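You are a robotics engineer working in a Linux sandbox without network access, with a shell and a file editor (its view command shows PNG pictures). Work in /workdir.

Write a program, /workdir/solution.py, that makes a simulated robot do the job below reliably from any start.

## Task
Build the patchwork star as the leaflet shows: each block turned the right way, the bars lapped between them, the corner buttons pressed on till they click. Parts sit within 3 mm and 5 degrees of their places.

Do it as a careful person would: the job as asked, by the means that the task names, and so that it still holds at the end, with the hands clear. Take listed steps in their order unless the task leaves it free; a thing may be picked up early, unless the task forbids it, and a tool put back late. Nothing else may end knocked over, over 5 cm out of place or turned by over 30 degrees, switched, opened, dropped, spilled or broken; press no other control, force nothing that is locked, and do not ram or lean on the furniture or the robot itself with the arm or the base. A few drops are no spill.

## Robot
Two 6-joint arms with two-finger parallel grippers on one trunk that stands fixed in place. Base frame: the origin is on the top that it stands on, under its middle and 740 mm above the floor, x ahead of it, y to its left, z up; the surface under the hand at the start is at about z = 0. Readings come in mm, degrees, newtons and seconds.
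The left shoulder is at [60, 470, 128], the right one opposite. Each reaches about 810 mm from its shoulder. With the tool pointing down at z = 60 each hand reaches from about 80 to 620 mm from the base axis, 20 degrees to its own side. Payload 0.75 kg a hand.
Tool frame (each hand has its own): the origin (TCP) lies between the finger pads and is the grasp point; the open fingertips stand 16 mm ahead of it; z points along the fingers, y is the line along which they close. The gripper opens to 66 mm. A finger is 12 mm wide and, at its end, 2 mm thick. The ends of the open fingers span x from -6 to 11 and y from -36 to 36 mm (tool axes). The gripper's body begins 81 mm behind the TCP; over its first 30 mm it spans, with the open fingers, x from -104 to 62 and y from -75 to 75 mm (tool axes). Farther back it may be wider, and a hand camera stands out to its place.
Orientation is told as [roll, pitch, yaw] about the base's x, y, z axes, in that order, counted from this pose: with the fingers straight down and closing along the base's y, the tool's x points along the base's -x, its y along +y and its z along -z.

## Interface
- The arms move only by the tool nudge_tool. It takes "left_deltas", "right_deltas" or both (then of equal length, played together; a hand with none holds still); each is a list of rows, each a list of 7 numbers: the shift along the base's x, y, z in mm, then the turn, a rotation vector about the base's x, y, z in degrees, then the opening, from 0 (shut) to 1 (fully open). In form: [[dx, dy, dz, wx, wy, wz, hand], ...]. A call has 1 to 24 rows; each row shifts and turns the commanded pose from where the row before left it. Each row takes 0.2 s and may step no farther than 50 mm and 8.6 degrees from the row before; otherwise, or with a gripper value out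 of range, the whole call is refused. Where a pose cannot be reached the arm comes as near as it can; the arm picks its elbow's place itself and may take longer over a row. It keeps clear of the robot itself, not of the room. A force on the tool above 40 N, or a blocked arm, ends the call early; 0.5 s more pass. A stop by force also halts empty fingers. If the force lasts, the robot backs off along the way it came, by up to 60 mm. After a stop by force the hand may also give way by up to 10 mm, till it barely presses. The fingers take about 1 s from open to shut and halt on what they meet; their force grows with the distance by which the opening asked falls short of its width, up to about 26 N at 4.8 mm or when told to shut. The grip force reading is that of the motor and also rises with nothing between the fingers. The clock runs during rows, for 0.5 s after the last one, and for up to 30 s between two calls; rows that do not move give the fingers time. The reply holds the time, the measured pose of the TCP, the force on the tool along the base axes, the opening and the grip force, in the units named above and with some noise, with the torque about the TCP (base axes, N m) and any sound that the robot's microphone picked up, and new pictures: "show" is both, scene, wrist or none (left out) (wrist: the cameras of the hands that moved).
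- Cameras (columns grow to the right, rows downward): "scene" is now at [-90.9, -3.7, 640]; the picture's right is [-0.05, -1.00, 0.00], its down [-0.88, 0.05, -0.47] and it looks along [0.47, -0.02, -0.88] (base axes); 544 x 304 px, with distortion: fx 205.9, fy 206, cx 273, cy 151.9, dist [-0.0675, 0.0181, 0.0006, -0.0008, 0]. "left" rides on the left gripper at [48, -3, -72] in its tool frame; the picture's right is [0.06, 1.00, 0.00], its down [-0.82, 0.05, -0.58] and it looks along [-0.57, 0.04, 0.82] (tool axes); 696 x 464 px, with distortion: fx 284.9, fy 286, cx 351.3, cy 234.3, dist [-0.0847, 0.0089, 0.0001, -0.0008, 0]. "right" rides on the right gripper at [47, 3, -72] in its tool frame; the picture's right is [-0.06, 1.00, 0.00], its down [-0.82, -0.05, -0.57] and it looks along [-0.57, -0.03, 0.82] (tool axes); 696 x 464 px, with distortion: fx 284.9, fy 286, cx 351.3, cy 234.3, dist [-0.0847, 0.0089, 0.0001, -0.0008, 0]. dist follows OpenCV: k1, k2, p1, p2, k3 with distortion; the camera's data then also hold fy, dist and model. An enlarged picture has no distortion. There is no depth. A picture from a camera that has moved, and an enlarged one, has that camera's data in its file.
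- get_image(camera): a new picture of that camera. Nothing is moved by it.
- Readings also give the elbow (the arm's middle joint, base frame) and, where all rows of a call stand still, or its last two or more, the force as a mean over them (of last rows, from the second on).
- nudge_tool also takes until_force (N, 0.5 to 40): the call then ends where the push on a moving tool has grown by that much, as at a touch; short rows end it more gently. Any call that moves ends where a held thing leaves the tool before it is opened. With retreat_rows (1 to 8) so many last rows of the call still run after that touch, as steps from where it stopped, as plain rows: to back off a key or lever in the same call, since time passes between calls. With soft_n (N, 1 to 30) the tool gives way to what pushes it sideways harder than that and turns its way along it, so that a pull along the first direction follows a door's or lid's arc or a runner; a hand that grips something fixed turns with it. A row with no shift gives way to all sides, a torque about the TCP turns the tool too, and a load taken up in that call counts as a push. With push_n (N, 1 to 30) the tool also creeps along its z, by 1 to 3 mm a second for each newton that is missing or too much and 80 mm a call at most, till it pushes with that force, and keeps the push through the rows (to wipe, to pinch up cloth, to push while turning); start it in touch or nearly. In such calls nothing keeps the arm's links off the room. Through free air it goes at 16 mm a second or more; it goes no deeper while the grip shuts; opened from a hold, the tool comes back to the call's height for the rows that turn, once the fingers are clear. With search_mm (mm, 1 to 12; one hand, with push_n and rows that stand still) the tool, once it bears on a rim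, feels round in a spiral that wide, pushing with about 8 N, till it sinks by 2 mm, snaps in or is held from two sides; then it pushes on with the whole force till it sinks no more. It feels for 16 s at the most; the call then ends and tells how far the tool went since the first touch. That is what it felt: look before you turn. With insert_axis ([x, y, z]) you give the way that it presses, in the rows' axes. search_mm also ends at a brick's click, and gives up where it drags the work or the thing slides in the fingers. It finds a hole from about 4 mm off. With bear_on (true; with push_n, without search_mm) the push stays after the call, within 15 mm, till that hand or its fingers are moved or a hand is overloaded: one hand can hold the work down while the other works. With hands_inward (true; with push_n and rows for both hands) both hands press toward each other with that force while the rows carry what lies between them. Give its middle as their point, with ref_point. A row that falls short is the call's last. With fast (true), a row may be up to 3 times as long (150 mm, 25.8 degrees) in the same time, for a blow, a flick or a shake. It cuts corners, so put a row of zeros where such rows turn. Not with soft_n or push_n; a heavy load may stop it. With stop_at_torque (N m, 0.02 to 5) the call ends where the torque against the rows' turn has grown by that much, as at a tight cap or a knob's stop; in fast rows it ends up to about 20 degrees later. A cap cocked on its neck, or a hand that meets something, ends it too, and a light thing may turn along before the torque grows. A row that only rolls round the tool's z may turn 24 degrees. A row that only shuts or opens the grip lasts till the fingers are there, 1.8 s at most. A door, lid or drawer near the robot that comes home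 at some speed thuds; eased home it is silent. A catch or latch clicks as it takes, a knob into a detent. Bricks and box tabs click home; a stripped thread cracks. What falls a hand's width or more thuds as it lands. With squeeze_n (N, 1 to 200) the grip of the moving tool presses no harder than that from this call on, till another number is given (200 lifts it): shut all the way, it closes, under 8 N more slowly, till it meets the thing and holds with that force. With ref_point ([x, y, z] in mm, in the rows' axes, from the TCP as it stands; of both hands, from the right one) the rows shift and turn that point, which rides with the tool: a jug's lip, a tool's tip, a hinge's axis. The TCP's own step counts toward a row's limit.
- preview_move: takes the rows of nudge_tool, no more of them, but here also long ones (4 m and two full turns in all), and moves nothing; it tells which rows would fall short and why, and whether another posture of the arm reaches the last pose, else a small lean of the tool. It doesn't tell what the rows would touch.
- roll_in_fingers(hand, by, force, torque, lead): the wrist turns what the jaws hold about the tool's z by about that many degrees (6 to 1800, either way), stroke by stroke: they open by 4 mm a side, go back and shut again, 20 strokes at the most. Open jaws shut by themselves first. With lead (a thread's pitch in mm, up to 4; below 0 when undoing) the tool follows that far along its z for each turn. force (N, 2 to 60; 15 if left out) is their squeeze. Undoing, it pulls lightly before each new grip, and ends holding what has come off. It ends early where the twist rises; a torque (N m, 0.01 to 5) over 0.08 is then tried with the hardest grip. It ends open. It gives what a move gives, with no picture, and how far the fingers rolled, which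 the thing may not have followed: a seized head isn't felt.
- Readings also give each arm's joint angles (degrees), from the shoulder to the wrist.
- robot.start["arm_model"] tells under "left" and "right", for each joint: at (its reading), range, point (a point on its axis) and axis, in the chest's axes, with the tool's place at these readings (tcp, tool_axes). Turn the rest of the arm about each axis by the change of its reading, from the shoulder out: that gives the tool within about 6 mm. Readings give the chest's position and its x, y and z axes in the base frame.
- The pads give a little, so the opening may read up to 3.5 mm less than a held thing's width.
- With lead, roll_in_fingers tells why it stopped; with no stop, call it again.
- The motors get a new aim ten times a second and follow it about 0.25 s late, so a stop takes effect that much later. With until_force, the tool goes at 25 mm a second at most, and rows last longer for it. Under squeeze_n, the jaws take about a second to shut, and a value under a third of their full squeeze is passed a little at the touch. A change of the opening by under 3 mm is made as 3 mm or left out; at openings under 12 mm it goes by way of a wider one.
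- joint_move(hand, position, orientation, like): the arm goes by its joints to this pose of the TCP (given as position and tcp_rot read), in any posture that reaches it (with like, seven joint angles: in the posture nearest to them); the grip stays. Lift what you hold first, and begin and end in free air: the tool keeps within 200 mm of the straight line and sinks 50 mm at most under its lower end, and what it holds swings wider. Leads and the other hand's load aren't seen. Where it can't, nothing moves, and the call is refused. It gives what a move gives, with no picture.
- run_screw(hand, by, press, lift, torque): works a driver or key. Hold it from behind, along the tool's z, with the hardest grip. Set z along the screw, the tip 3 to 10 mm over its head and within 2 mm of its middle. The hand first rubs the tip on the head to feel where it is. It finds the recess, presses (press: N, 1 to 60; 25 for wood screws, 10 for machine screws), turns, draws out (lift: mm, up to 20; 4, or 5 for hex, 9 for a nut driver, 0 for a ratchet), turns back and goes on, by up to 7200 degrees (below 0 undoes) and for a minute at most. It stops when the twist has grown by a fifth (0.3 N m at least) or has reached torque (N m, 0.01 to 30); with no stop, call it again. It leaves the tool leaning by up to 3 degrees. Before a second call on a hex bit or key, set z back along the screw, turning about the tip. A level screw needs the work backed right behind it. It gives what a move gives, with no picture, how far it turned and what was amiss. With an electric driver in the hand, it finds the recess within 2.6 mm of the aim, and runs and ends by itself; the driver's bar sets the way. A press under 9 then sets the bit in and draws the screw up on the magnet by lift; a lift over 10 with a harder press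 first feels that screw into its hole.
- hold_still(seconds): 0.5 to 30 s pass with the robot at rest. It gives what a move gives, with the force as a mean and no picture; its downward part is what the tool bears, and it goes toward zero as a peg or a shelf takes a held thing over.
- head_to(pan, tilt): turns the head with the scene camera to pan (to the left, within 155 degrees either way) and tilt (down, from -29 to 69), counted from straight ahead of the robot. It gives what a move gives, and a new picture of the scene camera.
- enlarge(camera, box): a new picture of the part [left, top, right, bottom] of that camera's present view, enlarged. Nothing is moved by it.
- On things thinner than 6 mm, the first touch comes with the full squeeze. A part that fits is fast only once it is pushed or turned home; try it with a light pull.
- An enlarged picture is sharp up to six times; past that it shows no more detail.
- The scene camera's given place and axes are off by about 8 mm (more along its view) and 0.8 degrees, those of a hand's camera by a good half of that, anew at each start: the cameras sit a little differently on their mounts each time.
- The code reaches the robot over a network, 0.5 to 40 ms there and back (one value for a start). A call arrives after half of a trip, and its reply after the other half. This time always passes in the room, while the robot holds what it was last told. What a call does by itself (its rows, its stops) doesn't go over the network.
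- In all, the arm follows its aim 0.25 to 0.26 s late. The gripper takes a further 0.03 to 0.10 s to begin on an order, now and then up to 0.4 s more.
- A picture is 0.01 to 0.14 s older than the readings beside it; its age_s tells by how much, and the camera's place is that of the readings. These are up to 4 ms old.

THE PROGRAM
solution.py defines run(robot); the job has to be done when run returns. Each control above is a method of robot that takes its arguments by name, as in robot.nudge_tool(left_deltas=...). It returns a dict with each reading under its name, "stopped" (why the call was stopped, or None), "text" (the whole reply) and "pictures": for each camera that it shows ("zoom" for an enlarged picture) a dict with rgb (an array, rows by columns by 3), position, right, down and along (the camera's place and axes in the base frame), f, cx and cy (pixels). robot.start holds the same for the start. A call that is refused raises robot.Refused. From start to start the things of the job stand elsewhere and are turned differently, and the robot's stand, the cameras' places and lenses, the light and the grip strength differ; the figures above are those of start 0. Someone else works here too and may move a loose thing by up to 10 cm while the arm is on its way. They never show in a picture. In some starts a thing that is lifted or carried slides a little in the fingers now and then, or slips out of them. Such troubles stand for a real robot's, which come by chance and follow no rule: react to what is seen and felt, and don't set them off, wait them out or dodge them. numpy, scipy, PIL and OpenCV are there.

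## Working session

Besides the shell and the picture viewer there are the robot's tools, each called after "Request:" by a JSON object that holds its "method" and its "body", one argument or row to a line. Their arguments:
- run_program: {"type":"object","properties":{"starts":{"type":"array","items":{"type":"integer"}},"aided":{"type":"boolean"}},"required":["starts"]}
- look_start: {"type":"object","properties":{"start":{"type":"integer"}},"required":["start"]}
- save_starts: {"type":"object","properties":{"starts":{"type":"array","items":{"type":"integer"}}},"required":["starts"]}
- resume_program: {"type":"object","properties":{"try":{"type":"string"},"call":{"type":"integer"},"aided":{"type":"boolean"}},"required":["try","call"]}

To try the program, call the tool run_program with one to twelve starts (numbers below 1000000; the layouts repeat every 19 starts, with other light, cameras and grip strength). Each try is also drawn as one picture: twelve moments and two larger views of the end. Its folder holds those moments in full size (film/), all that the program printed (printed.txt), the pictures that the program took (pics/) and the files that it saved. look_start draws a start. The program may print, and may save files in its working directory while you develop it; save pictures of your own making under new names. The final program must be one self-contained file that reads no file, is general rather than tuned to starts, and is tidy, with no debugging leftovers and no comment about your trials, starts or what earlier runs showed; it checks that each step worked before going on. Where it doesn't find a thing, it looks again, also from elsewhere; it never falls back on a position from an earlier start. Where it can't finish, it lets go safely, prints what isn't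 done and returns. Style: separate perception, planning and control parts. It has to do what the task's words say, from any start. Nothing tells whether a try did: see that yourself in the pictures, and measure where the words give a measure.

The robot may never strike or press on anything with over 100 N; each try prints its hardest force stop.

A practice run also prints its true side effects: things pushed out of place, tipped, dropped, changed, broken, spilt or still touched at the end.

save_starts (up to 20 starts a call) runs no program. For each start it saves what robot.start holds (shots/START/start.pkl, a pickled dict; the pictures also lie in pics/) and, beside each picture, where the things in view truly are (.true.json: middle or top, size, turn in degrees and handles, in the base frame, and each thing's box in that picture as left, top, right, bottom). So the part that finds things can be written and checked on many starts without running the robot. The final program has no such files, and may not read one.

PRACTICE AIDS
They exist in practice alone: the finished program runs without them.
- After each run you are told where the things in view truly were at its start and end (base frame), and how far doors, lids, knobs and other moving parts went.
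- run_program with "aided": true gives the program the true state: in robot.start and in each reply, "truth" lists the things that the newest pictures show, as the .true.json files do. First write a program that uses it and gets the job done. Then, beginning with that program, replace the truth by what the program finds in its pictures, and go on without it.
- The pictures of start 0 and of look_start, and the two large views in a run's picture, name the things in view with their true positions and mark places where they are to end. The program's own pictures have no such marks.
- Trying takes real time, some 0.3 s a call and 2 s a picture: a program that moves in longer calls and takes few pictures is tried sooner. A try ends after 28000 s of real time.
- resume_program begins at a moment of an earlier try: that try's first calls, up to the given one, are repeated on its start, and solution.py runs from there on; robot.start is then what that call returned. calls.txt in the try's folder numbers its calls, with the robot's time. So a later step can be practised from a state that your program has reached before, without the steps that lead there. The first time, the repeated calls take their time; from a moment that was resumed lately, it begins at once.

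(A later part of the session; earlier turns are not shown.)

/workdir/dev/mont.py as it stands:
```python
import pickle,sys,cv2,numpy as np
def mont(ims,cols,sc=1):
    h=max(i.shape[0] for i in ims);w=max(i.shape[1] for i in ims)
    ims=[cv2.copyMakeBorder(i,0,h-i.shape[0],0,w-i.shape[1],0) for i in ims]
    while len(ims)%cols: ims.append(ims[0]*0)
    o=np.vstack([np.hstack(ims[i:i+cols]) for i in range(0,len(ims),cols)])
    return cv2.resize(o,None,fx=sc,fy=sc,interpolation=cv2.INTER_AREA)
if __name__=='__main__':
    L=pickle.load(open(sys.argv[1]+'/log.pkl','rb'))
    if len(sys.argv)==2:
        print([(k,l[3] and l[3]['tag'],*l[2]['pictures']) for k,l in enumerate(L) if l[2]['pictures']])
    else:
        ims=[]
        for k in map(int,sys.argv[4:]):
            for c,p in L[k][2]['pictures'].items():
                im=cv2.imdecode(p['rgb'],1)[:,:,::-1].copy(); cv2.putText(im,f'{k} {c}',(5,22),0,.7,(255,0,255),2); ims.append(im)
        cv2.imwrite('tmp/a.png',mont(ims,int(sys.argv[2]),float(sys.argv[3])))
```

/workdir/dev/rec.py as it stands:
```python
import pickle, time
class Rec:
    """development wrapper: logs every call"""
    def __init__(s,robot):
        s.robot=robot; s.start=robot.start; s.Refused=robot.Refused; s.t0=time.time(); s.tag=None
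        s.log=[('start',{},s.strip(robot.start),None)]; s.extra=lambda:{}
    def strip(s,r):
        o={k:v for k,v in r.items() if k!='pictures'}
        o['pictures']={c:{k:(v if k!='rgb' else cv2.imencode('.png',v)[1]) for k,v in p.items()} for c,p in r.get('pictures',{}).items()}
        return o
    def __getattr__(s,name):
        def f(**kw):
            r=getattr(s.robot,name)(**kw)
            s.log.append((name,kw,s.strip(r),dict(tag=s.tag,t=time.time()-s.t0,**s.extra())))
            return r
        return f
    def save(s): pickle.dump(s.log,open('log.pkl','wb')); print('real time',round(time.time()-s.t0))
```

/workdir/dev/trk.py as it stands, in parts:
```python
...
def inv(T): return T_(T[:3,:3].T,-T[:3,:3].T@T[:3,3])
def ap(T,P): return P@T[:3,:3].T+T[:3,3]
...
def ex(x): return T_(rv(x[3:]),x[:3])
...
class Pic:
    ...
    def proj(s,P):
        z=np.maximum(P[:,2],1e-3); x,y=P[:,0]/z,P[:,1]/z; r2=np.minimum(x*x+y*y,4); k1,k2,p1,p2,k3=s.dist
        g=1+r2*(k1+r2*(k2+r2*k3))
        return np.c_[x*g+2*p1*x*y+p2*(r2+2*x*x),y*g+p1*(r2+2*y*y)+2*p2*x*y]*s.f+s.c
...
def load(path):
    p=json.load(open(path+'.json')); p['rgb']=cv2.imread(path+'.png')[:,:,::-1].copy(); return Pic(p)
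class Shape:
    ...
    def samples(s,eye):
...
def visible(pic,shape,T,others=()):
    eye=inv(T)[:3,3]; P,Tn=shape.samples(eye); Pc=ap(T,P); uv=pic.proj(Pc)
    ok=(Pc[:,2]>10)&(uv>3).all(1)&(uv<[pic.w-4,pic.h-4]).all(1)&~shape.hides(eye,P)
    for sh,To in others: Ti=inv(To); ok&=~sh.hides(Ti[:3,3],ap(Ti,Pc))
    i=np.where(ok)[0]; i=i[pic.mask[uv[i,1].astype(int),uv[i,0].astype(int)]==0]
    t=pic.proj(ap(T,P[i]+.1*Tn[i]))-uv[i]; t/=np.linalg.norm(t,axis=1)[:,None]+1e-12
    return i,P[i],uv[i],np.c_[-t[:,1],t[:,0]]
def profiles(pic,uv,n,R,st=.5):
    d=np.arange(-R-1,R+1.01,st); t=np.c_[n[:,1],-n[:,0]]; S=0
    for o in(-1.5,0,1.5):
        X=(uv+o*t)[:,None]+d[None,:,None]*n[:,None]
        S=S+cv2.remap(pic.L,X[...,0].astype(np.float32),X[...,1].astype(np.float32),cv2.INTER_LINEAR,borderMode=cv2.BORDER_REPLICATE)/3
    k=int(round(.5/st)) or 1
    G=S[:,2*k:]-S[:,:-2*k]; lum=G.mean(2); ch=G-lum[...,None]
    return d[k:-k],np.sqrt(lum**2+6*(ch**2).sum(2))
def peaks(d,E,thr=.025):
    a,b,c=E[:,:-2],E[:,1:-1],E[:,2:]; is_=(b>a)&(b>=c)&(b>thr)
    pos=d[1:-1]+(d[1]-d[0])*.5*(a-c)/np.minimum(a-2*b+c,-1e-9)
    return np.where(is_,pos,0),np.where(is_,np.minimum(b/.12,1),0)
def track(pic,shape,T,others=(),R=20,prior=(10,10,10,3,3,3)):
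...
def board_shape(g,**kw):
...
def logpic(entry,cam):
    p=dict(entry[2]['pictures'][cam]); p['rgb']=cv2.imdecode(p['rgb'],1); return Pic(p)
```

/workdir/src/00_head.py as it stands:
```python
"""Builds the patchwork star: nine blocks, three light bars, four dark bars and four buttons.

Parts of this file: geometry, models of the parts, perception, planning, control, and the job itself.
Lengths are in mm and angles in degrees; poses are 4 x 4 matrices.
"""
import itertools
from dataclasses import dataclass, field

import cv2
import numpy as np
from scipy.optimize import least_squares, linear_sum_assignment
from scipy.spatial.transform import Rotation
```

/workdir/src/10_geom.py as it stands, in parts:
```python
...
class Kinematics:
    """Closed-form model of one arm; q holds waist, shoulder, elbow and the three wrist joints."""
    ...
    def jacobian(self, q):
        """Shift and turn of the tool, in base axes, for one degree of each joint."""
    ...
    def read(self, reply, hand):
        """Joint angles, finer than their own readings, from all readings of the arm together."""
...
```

View /workdir/tmp/b.png

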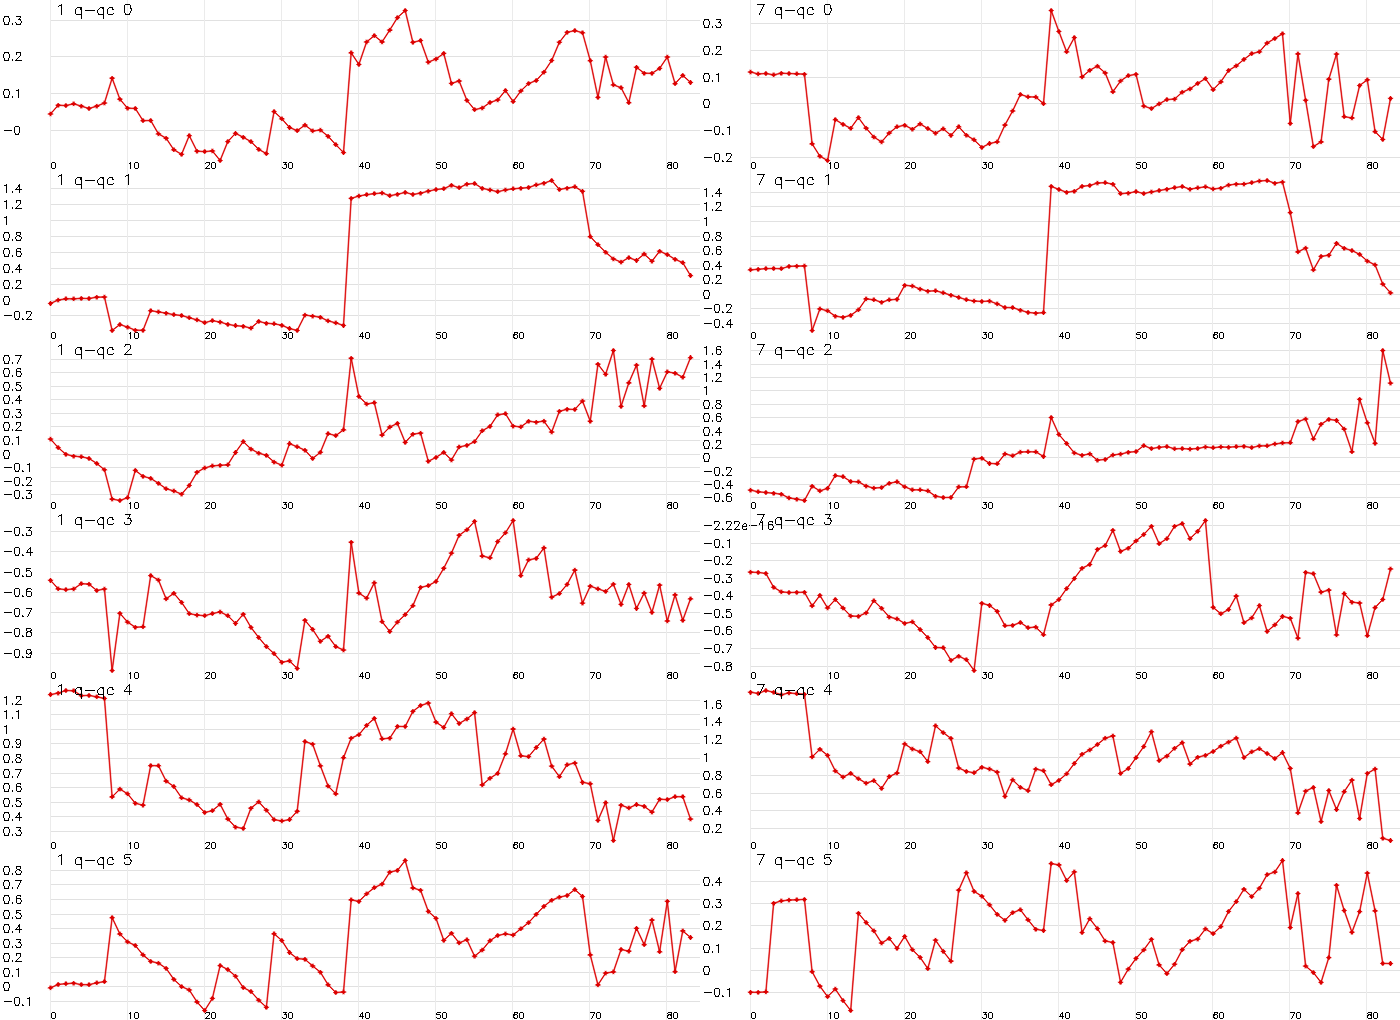

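```bash
cd /workdir; python3 dev/mont.py runs/007_start0 3 0.7 16 19 42 45 69 72 95 98 62 88 15 44
```

```text
(no output)
```

View /workdir/tmp/a.png

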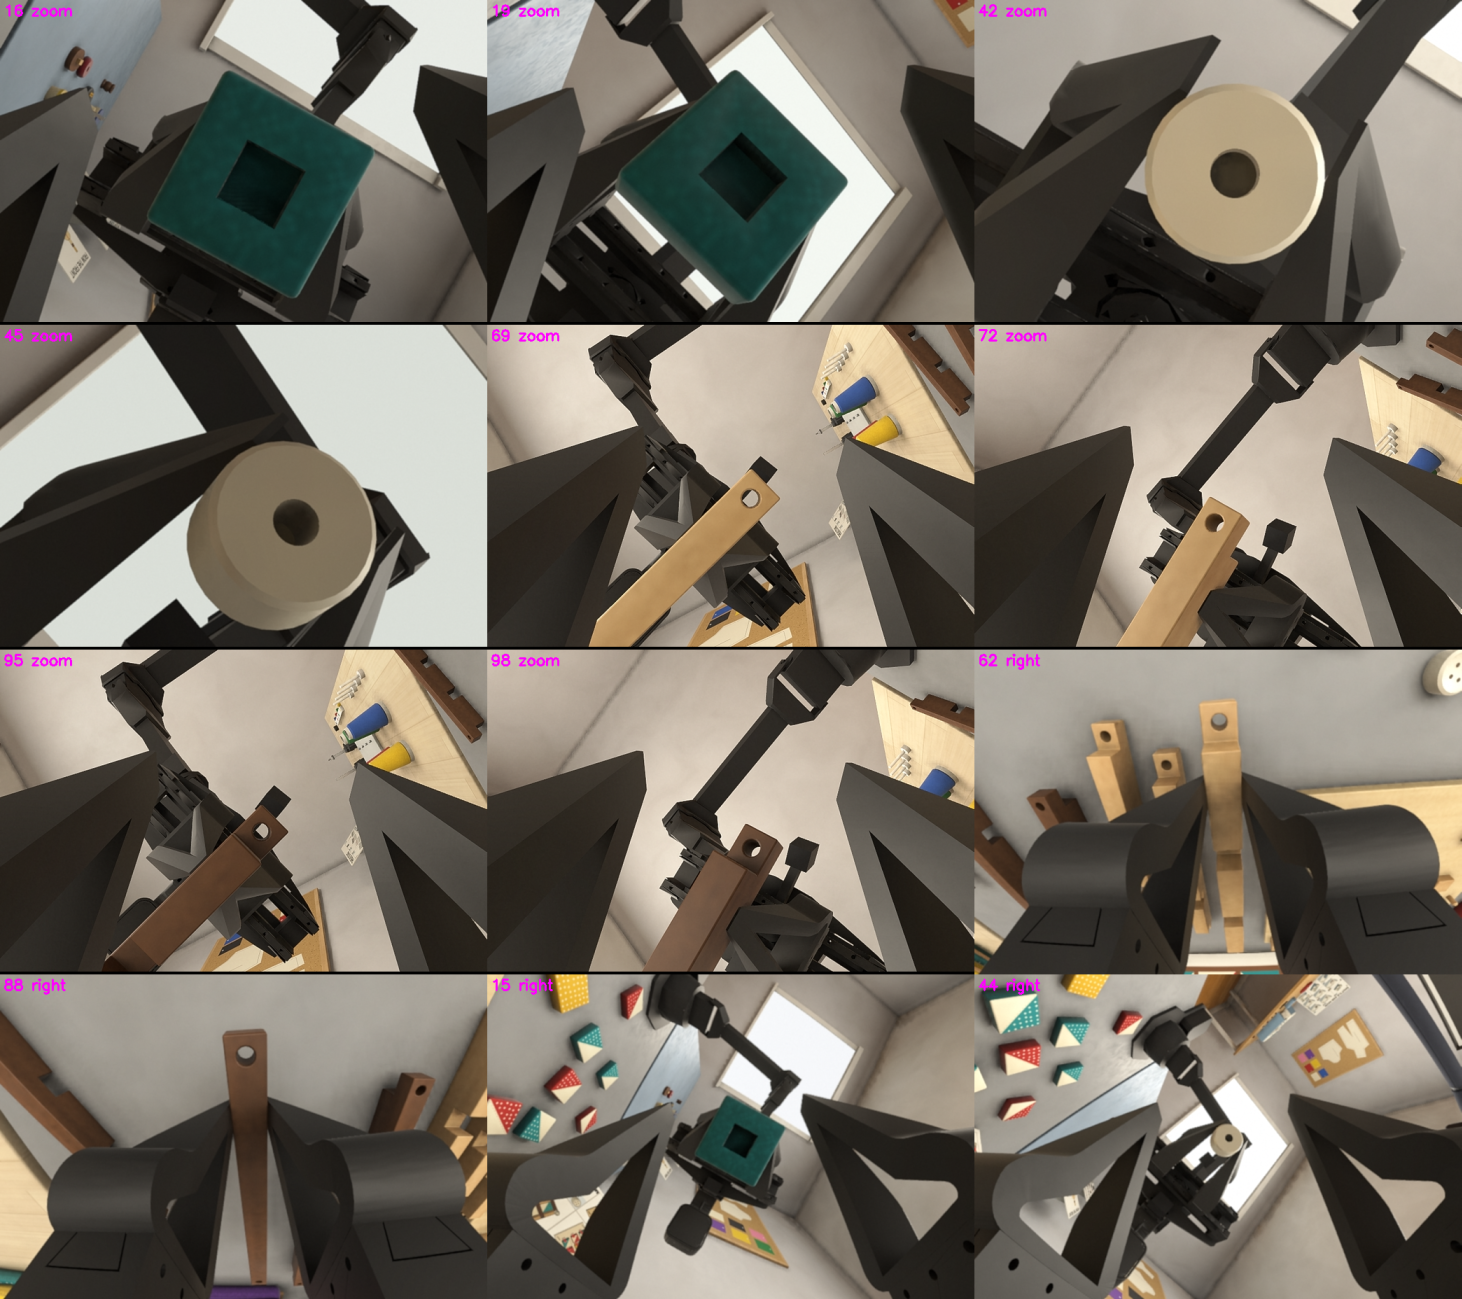

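```bash
cd /workdir
cat > tmp/an4.py <<'E'
exec(open('src/00_head.py').read()+open('src/10_geom.py').read())
import pickle,sys
np.set_printoptions(suppress=True,precision=2,linewidth=200)
for st in (1,7):
    L=pickle.load(open(f'runs/007_start{st}/log.pkl','rb')); K=Kinematics(L[0][2],'left')
    E=[l for l in L[1:] if l[3]['tag']]; q=np.array([K.read(l[2],'left') for l in E]); qc=np.array([l[3]['qc'][-1] for l in E])
    tau=np.array([(K.jacobian(qq)*np.r_[[.18/np.pi]*3,[1]*3][:,None]).T@np.r_[l[2]['left_force'],l[2]['left_moment']] for qq,l in zip(q,E)])
    for k in range(6):
        a,b=np.polyfit(q[:,k]-qc[:,k],tau[:,k],1); print(st,k,'Nm/deg',round(a,2),'zero at',round(-b/a,2),'corr',np.corrcoef(q[:,k]-qc[:,k],tau[:,k])[0,1].round(2),'tau range',np.percentile(tau[:,k],[5,50,95]))
print(K.jacobian(q[0]))
E
python3 tmp/an4.py
cat > tmp/fit4.py <<'E'
import sys,time,pickle; sys.path.insert(0,'dev'); from trk import *
np.set_printoptions(suppress=True,precision=3,linewidth=200)
V=pickle.load(open('tmp/views.pkl','rb'))
for st,h in((0,'left'),(1,'left'),(10,'right'),(7,'right')):
    L=pickle.load(open(f'runs/005_start{st}/log.pkl','rb'))
    g={'P': 71.0, 't': 10, 'B': 121.31, 's': 9.87, 'hs': 7.37, 'w': 8.02, 'L': 114.13, 'hn': 13.04, 'm': 27.02, 'hb': 27.27, 'r': 2.88, 'r2': 2.75, 'hp': 10.58, 'H': 47.5}
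    S=[v for v in V if v[0]==st and v[2]==h and L[v[1]][3]['tag'][0]=='view' and v[5]>.88]; S=S[:6]+S[10:]
    pics=[logpic(L[v[1]],h) for v in S]; Ts=[v[3] for v in S]; keys=[k for k in g if k not in('P',)]
    f0=pics[0].f.copy(); c0=pics[0].c.copy(); d0=pics[0].dist.copy(); cam=np.zeros(5)
    def setc(c):
        for p in pics: p.f=f0*(1+c[0]/100); p.c=c0+c[1:3]; p.dist=d0+[c[3]/100,c[4]/100,0,0,0]
    for it in range(3):
        sh=board_shape(g); setc(cam)
        for k,p in enumerate(pics): Ts[k],f=track(p,sh,Ts[k],R=6)
        vis=[visible(p,sh,T) for p,T in zip(pics,Ts)];tg=[];ww=[]
        for p,v in zip(pics,vis):
            pos,w=peaks(*profiles(p,v[2],v[3],5)); W=w*np.exp(-.5*(pos/(2.5 if it<2 else 1))**2); j=W.argmax(1); a=np.arange(len(j)); tg.append(pos[a,j]); ww.append(np.sqrt(W[a,j]))
        nk=len(keys)
        def res(x):
            gg=dict(g,**dict(zip(keys,x))); s2=board_shape(gg,keep=sh.keep,counts=sh.counts); o=[]; setc(x[nk:nk+5])
            for k,p in enumerate(pics):
                T=Ts[k]@ex(x[nk+5+6*k:][:6]); i,P,uv,n=vis[k]; P=s2.samples(inv(T)[:3,3])[0][i]
                o.append((((p.proj(ap(T,P))-uv)*n).sum(1)-tg[k])*ww[k])
            return np.r_[np.concatenate(o),(x[:nk]-[g[k] for k in keys])*.3]
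        r=least_squares(res,np.r_[[g[k] for k in keys],cam,np.zeros(6*len(pics))],loss='soft_l1',f_scale=.3,max_nfev=5)
        g.update(zip(keys,r.x)); cam=r.x[nk:nk+5]; Ts=[T@ex(r.x[nk+5+6*k:][:6]) for k,T in enumerate(Ts)]
    print(st,h,{k:round(float(v),2) for k,v in g.items()},r.fun.std().round(2),'cam',cam)
E
python3 tmp/fit4.py
```

```text
1 0 Nm/deg -0.05 zero at -1.13 corr -0.02 tau range [-0.46 -0.08  0.38]
1 1 Nm/deg 0.5 zero at 0.22 corr 0.75 tau range [-0.55  0.12  0.97]
1 2 Nm/deg 0.02 zero at 1.46 corr 0.01 tau range [-0.76 -0.06  0.84]
1 3 Nm/deg -0.07 zero at -0.91 corr -0.13 tau range [-0.16 -0.01  0.1 ]
1 4 Nm/deg 0.46 zero at 0.91 corr 0.4 tau range [-0.55 -0.12  0.63]
1 5 Nm/deg 0.02 zero at 0.23 corr 0.23 tau range [-0.04 -0.    0.05]
7 0 Nm/deg 0.19 zero at 0.08 corr 0.08 tau range [-0.48 -0.02  0.4 ]
7 1 Nm/deg 0.56 zero at 0.35 corr 0.75 tau range [-0.65  0.15  1.  ]
7 2 Nm/deg -0.18 zero at 0.39 corr -0.14 tau range [-0.71  0.03  0.86]
7 3 Nm/deg -0.06 zero at -0.73 corr -0.14 tau range [-0.16 -0.03  0.14]
7 4 Nm/deg 0.61 zero at 0.98 corr 0.62 tau range [-0.45 -0.05  0.63]
7 5 Nm/deg 0.02 zero at 0.32 corr 0.17 tau range [-0.04 -0.    0.03]
[[-8.16 -0.12 -2.62 -2.18 -2.49  0.  ]
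 [-5.52  0.14  3.17 -2.01  2.26  0.  ]
 [ 0.   -9.81 -6.19  0.93 -0.94  0.  ]
 [ 0.    0.77  0.77 -0.63  0.7   0.02]
 [ 0.    0.64  0.64  0.76  0.65  0.4 ]
 [-1.    0.    0.    0.18 -0.3   0.92]]
0 left {'P': 71.0, 't': 9.39, 'B': 121.63, 's': 9.86, 'hs': 7.55, 'w': 7.99, 'L': 114.17, 'hn': 13.05, 'm': 27.03, 'hb': 27.41, 'r': 2.86, 'r2': 2.85, 'hp': 10.87, 'H': 45.05} 0.33 cam [-0.484 -0.786 -1.147 -0.06   0.014]
1 left {'P': 71.0, 't': 9.93, 'B': 121.67, 's': 9.86, 'hs': 7.36, 'w': 8.01, 'L': 114.21, 'hn': 12.91, 'm': 27.05, 'hb': 27.34, 'r': 2.85, 'r2': 2.83, 'hp': 10.8, 'H': 45.56} 0.33 cam [-0.237 -0.637 -0.951 -0.083  0.022]
10 right {'P': 71.0, 't': 9.82, 'B': 121.75, 's': 9.79, 'hs': 7.71, 'w': 7.82, 'L': 114.37, 'hn': 13.89, 'm': 27.01, 'hb': 27.94, 'r': 2.86, 'r2': 2.88, 'hp': 11.11, 'H': 45.72} 0.33 cam [-0.707 -0.598 -2.134 -0.08   0.021]
7 right {'P': 71.0, 't': 9.11, 'B': 121.58, 's': 9.87, 'hs': 7.44, 'w': 8.0, 'L': 114.32, 'hn': 12.99, 'm': 27.04, 'hb': 27.23, 'r': 2.84, 'r2': 2.87, 'hp': 10.73, 'H': 44.6} 0.33 cam [-0.356 -0.419 -0.959 -0.101  0.023]
```

```bash
cd /workdir; cat > tmp/fing.py <<'E'
import sys,pickle; sys.path.insert(0,'dev'); from trk import *; from mont import mont
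L=pickle.load(open('runs/005_start10/log.pkl','rb'))
ims=[]
for k in (16,11,13,14):
    p=logpic(L[k],'left'); im=np.clip(255*(p.rgb[:,:,::-1]/255.)**.6,0,255).astype(np.uint8)[150:]
    for x in range(0,696,50): cv2.line(im,(x,0),(x,6),(255,0,0)); cv2.putText(im,str(x),(x,16),0,.35,(255,0,0))
    for y in range(200,464,50): cv2.line(im,(0,y-150),(6,y-150),(255,0,0)); cv2.putText(im,str(y),(8,y-146),0,.35,(255,0,0))
    ims.append(im)
L=pickle.load(open('runs/006_start0/log.pkl','rb'))
for k,(x,y) in ((13,(200,0)),(78,(250,180))):
    ims.append(cv2.resize(np.clip(255*(logpic(L[k],'right').rgb[y:y+280,x:x+310,::-1]/255.)**.6,0,255).astype(np.uint8),None,fx=1.12,fy=1.12))
ims=ims[:4]+[np.hstack(ims[4:])]
cv2.imwrite('tmp/a.png',mont(ims,2))
E
python3 tmp/fing.py
```

```text
(no output)
```

View /workdir/tmp/a.png

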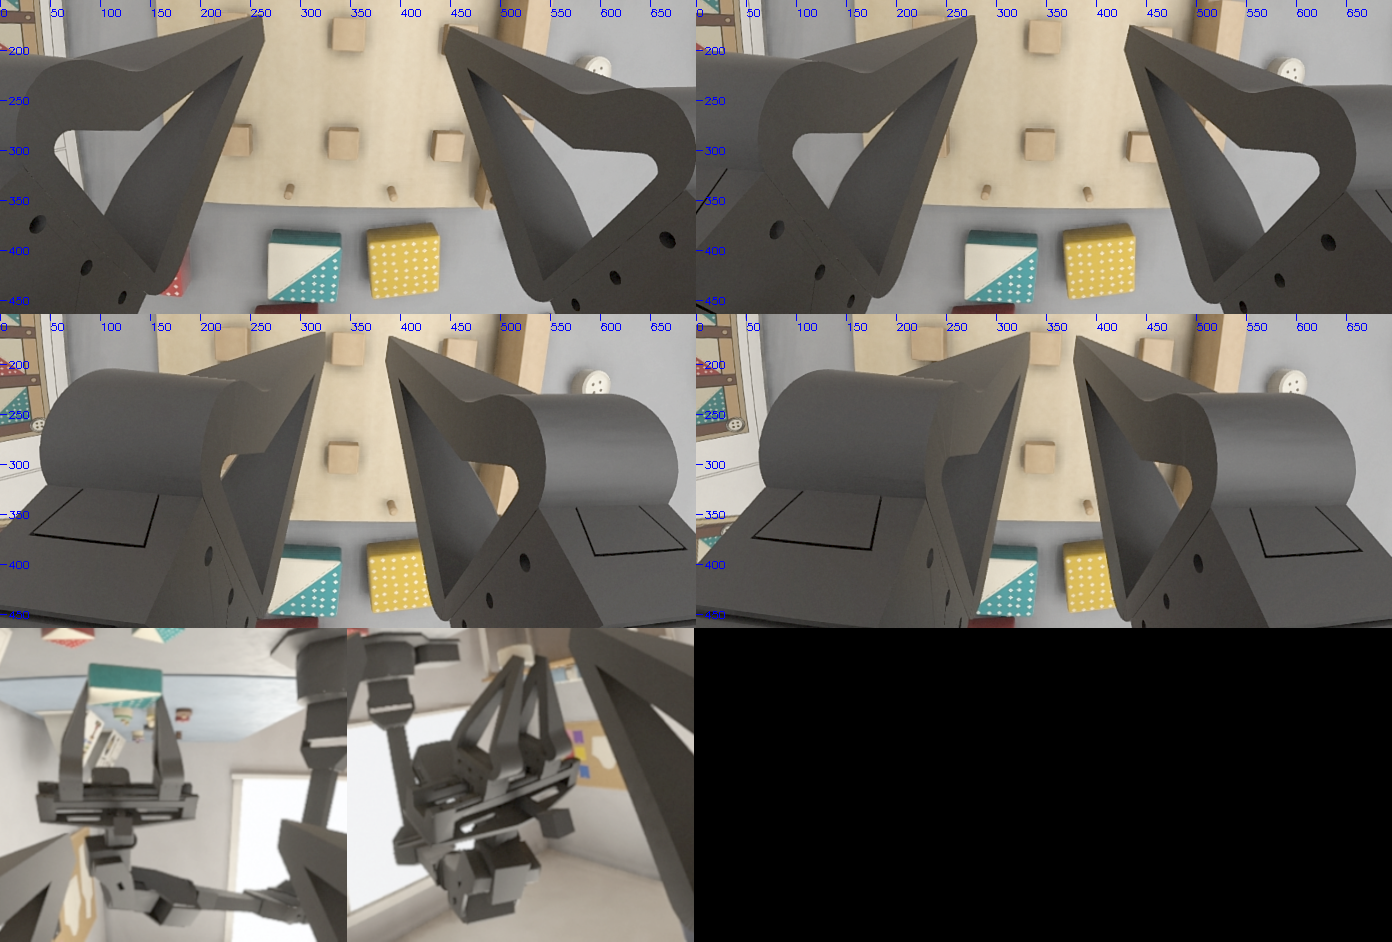

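```bash
cd /workdir && ls -la . src dev tmp runs && cat src/00_head.py src/10_geom.py
```

```text
.:
total 56
drwxr-xr-x  9 agent agent  4096 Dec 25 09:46 .
drwxr-xr-x 22 root  root   4096 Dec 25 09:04 ..
drwxr-xr-x  2 agent agent  4096 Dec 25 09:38 dev
drwxr-xr-x  2 agent agent  4096 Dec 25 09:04 pics
drwxr-xr-x 13 agent agent  4096 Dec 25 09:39 runs
drwxr-xr-x 21 agent agent  4096 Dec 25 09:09 shots
-rw-r--r--  1 agent agent 13617 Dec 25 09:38 solution.py
drwxr-xr-x  2 agent agent  4096 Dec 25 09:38 src
drwxr-xr-x  3 agent agent  4096 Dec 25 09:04 start0
drwxr-xr-x  2 agent agent  4096 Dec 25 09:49 tmp

dev:
total 60
drwxr-xr-x 2 agent agent 4096 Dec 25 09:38 .
drwxr-xr-x 9 agent agent 4096 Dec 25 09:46 ..
-rw-r--r-- 1 agent agent 1145 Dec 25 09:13 e1.py
-rw-r--r-- 1 agent agent 1282 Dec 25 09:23 e2.py
-rw-r--r-- 1 agent agent 2016 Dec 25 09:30 e3.py
-rw-r--r-- 1 agent agent 3567 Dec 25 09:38 e4.py
-rw-r--r-- 1 agent agent 1246 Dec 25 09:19 kin.py
-rw-r--r-- 1 agent agent  929 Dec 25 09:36 mont.py
-rw-r--r-- 1 agent agent 1233 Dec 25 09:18 plot.py
-rw-r--r-- 1 agent agent  831 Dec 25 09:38 rec.py
-rw-r--r-- 1 agent agent 6943 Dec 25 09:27 trk.py
-rw-r--r-- 1 agent agent 1774 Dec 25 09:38 x2.py
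-rw-r--r-- 1 agent agent 5088 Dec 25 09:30 xlib.py

runs:
total 52
drwxr-xr-x 13 agent agent 4096 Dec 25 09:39 .
drwxr-xr-x  9 agent agent 4096 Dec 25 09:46 ..
drwxr-xr-x  3 agent agent 4096 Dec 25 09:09 002_start1
drwxr-xr-x  4 agent agent 4096 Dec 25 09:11 003_start0
drwxr-xr-x  4 agent agent 4096 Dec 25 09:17 004_start0
drwxr-xr-x  4 agent agent 4096 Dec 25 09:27 005_start0
drwxr-xr-x  4 agent agent 4096 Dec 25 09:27 005_start1
drwxr-xr-x  4 agent agent 4096 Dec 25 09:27 005_start10
drwxr-xr-x  4 agent agent 4096 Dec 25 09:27 005_start7
drwxr-xr-x  4 agent agent 4096 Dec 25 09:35 006_start0
drwxr-xr-x  4 agent agent 4096 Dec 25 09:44 007_start0
drwxr-xr-x  4 agent agent 4096 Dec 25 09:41 007_start1
drwxr-xr-x  4 agent agent 4096 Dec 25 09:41 007_start7

src:
total 20
drwxr-xr-x 2 agent agent 4096 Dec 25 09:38 .
drwxr-xr-x 9 agent agent 4096 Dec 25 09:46 ..
-rw-r--r-- 1 agent agent  467 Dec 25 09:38 00_head.py
-rw-r--r-- 1 agent agent 6978 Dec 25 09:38 10_geom.py

tmp:
total 6484
drwxr-xr-x 2 agent agent    4096 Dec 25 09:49 .
drwxr-xr-x 9 agent agent    4096 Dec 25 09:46 ..
-rw-r--r-- 1 agent agent 1365543 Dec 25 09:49 a.png
-rw-r--r-- 1 agent agent    1051 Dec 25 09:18 an1.py
-rw-r--r-- 1 agent agent     858 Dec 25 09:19 an2.py
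-rw-r--r-- 1 agent agent     527 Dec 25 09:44 an3.py
-rw-r--r-- 1 agent agent     779 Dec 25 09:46 an4.py
-rw-r--r-- 1 agent agent  331047 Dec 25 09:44 b.png
-rw-r--r-- 1 agent agent     836 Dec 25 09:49 fing.py
-rw-r--r-- 1 agent agent    1881 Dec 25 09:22 fit1.py
-rw-r--r-- 1 agent agent    1397 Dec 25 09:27 fit2.py
-rw-r--r-- 1 agent agent    2270 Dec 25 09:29 fit3.py
-rw-r--r-- 1 agent agent    2038 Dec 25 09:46 fit4.py
-rw-r--r-- 1 agent agent     882 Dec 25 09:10 m.py
-rw-r--r-- 1 agent agent 2534698 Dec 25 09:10 scenes0.png
-rw-r--r-- 1 agent agent 2306648 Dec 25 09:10 scenes1.png
-rw-r--r-- 1 agent agent     326 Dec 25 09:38 t.py
-rw-r--r-- 1 agent agent   39950 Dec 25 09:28 views.pkl
"""Builds the patchwork star: nine blocks, three light bars, four dark bars and four buttons.

Parts of this file: geometry, models of the parts, perception, planning, control, and the job itself.
Lengths are in mm and angles in degrees; poses are 4 x 4 matrices.
"""
import itertools
from dataclasses import dataclass, field

import cv2
import numpy as np
from scipy.optimize import least_squares, linear_sum_assignment
from scipy.spatial.transform import Rotation

# ======================================================================================
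# Geometry
# ======================================================================================

HANDS = ("left", "right")
UP = np.array([0.0, 0.0, 1.0])
FINGERS_DOWN = np.diag([-1.0, 1.0, -1.0])


def rotation(vector):
    return cv2.Rodrigues(np.radians(np.asarray(vector, float)))[0]


def rotation_vector(matrix):
    return Rotation.from_matrix(matrix).as_rotvec(degrees=True)


def pose(position=(0, 0, 0), matrix=None):
    result = np.eye(4)
    result[:3, 3] = position
    if matrix is not None:
        result[:3, :3] = matrix
    return result


def level_pose(x, y, z=0.0, yaw=0.0):
    return pose((x, y, z), rotation((0, 0, yaw)))


def tool_pose(position, yaw, lean):
    """Fingers down and turned by yaw; a positive lean brings the hand's camera over the fingertips."""
    return pose(position, rotation((0, 0, yaw)) @ rotation((0, lean, 0)) @ FINGERS_DOWN)


def inverse(transform):
    back = transform[:3, :3].T
    return pose(-back @ transform[:3, 3], back)


def carry(transform, points):
    return np.asarray(points, float) @ transform[:3, :3].T + transform[:3, 3]


def twist_pose(twist):
    return pose(twist[:3], rotation(twist[3:]))


def pose_twist(transform):
    return np.r_[transform[:3, 3], rotation_vector(transform[:3, :3])]


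def shifted(transform, shift):
    return pose(shift) @ transform


def wrap(angle, period=360.0):
    return (angle + period / 2) % period - period / 2


def yaw_of(transform):
    return float(np.degrees(np.arctan2(transform[1, 0], transform[0, 0])))


def tilt_of(transform):
    return float(np.degrees(np.arccos(np.clip(transform[2, 2], -1, 1))))


def nearest_rotation(matrix):
    left, _, right = np.linalg.svd(matrix)
    return left @ right


class Kinematics:
    """Closed-form model of one arm; q holds waist, shoulder, elbow and the three wrist joints."""

    JOINTS = [0, 1, 3, 4, 5, 6]

    def __init__(self, start, hand):
        model = start["arm_model"][hand]
        points = np.array(model["point"], float)
        self.sign = np.sign(model["axis"][0][2])
        self.shoulder = points[1] + np.round(start["chest position"])
        self.limits = np.array(model["range"], float)[self.JOINTS]
        upper = points[3] - points[1]
        self.upper = np.linalg.norm(upper)
        self.fore = np.linalg.norm(points[5] - points[3])
        self.hand = np.linalg.norm(np.array(model["tcp"]) - points[5])
        azimuth = np.radians(self.sign * model["at"][0])
        outward = upper[:2] @ [np.cos(azimuth), np.sin(azimuth)]
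        self.bend = np.degrees(np.arctan2(outward, upper[2])) - model["at"][1]

    def chain(self, q):
        """Returns the elbow, the wrist's middle and the tool's pose."""
        waist = rotation((0, 0, self.sign * q[0]))
        elbow = self.shoulder + self.upper * (waist @ rotation((0, q[1] + self.bend, 0)))[:, 2]
        forearm = waist @ rotation((0, q[1] + q[2], 0))
        wrist = elbow + self.fore * forearm[:, 2]
        tool = (forearm @ rotation((0, 0, self.sign * q[3])) @ rotation((0, q[4], 0))
                @ rotation((0, 0, self.sign * q[5])))
        return elbow, wrist, pose(wrist + self.hand * tool[:, 2], tool)

    def forward(self, q):
        return self.chain(q)[2]

    def solve(self, tool):
        """Joint angles with the elbow up and the wrist bent downward, or None out of reach."""
        x, y, z = tool[:3, 3] - self.hand * tool[:3, 2] - self.shoulder
        reach = np.sqrt(x * x + y * y + z * z)
        cosine = (reach ** 2 - self.upper ** 2 - self.fore ** 2) / (2 * self.upper * self.fore)
        if abs(cosine) >= 1:
            return None
        knee = np.arccos(cosine)
        upper = np.arctan2(np.hypot(x, y), z) - np.arctan2(self.fore * np.sin(knee), self.upper + self.fore * cosine)
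        azimuth, upper, knee = np.degrees([np.arctan2(y, x), upper, knee])
        w = (rotation((0, 0, azimuth)) @ rotation((0, upper + knee, 0))).T @ tool[:3, :3]
        roll, pitch, spin = np.degrees([np.arctan2(w[1, 2], w[0, 2]), np.arccos(np.clip(w[2, 2], -1, 1)),
                                        np.arctan2(w[2, 1], -w[2, 0])])
        return np.array([self.sign * azimuth, upper - self.bend, knee + self.bend,
                         self.sign * roll, pitch, self.sign * spin])

    def jacobian(self, q):
        """Shift and turn of the tool, in base axes, for one degree of each joint."""
        here = self.forward(q)
        columns = []
        for step in np.eye(6) * 0.01:
            there = self.forward(q + step)
            columns.append(np.r_[there[:3, 3] - here[:3, 3], rotation_vector(there[:3, :3] @ here[:3, :3].T)])
        return np.array(columns).T / 0.01

    def margin(self, q):
        """Degrees left to the nearest joint limit, stretched elbow or straight wrist."""
        if q is None:
            return -np.inf
        return min((q - self.limits[:, 0]).min(), (self.limits[:, 1] - q).min(),
                   q[2] - self.bend - 12, q[4] - 10, 100 - abs(q[3]))

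    def read(self, reply, hand):
        """Joint angles, finer than their own readings, from all readings of the arm together."""
        angles = np.array(reply[hand + "_joint angles"], float)[self.JOINTS]
        turn = Rotation.from_euler("xyz", reply[hand + "_tcp_rot"], degrees=True).as_matrix() @ FINGERS_DOWN

        def misfit(q):
            elbow, _, tool = self.chain(q)
            return np.r_[tool[:3, 3] - reply[hand + "_position"], 0.7 * (elbow - reply[hand + "_elbow"]),
                         2 * rotation_vector(tool[:3, :3] @ turn.T), 2 * (q - angles)]

        here = misfit(angles)
        slopes = np.array([misfit(angles + step) - here for step in np.eye(6) * 0.01]).T / 0.01
        return angles - np.linalg.lstsq(slopes, here, rcond=None)[0]

    def route(self, q_from, q_to, fractions):
        """Joint angles on a way that swings the wrist round the shoulder and keeps a held thing level."""
        ends = [self.chain(q) for q in (q_from, q_to)]
        polar = [np.array([np.hypot(*(wrist - self.shoulder)[:2]), np.radians(self.sign * q[0]), wrist[2]])
                 for (_, wrist, _), q in zip(ends, (q_from, q_to))]
        first, last = (tool[:3, :3] for _, _, tool in ends)
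        rough = self.sign * ((q_to[0] - q_from[0]) - (q_to[5] - q_from[5]))
        exact = np.degrees(np.arctan2(last[1, 1], last[0, 1]) - np.arctan2(first[1, 1], first[0, 1]))
        yaw = rough + wrap(exact - rough)
        rest = rotation_vector(first.T @ rotation((0, 0, -yaw)) @ last)
        way = []
        for t in fractions:
            radius, azimuth, height = polar[0] + t * (polar[1] - polar[0])
            turn = rotation((0, 0, yaw * t)) @ first @ rotation(rest * t)
            wrist = np.r_[self.shoulder[:2] + radius * np.array([np.cos(azimuth), np.sin(azimuth)]), height]
            way.append(self.solve(pose(wrist + self.hand * turn[:, 2], turn)))
        return way
```

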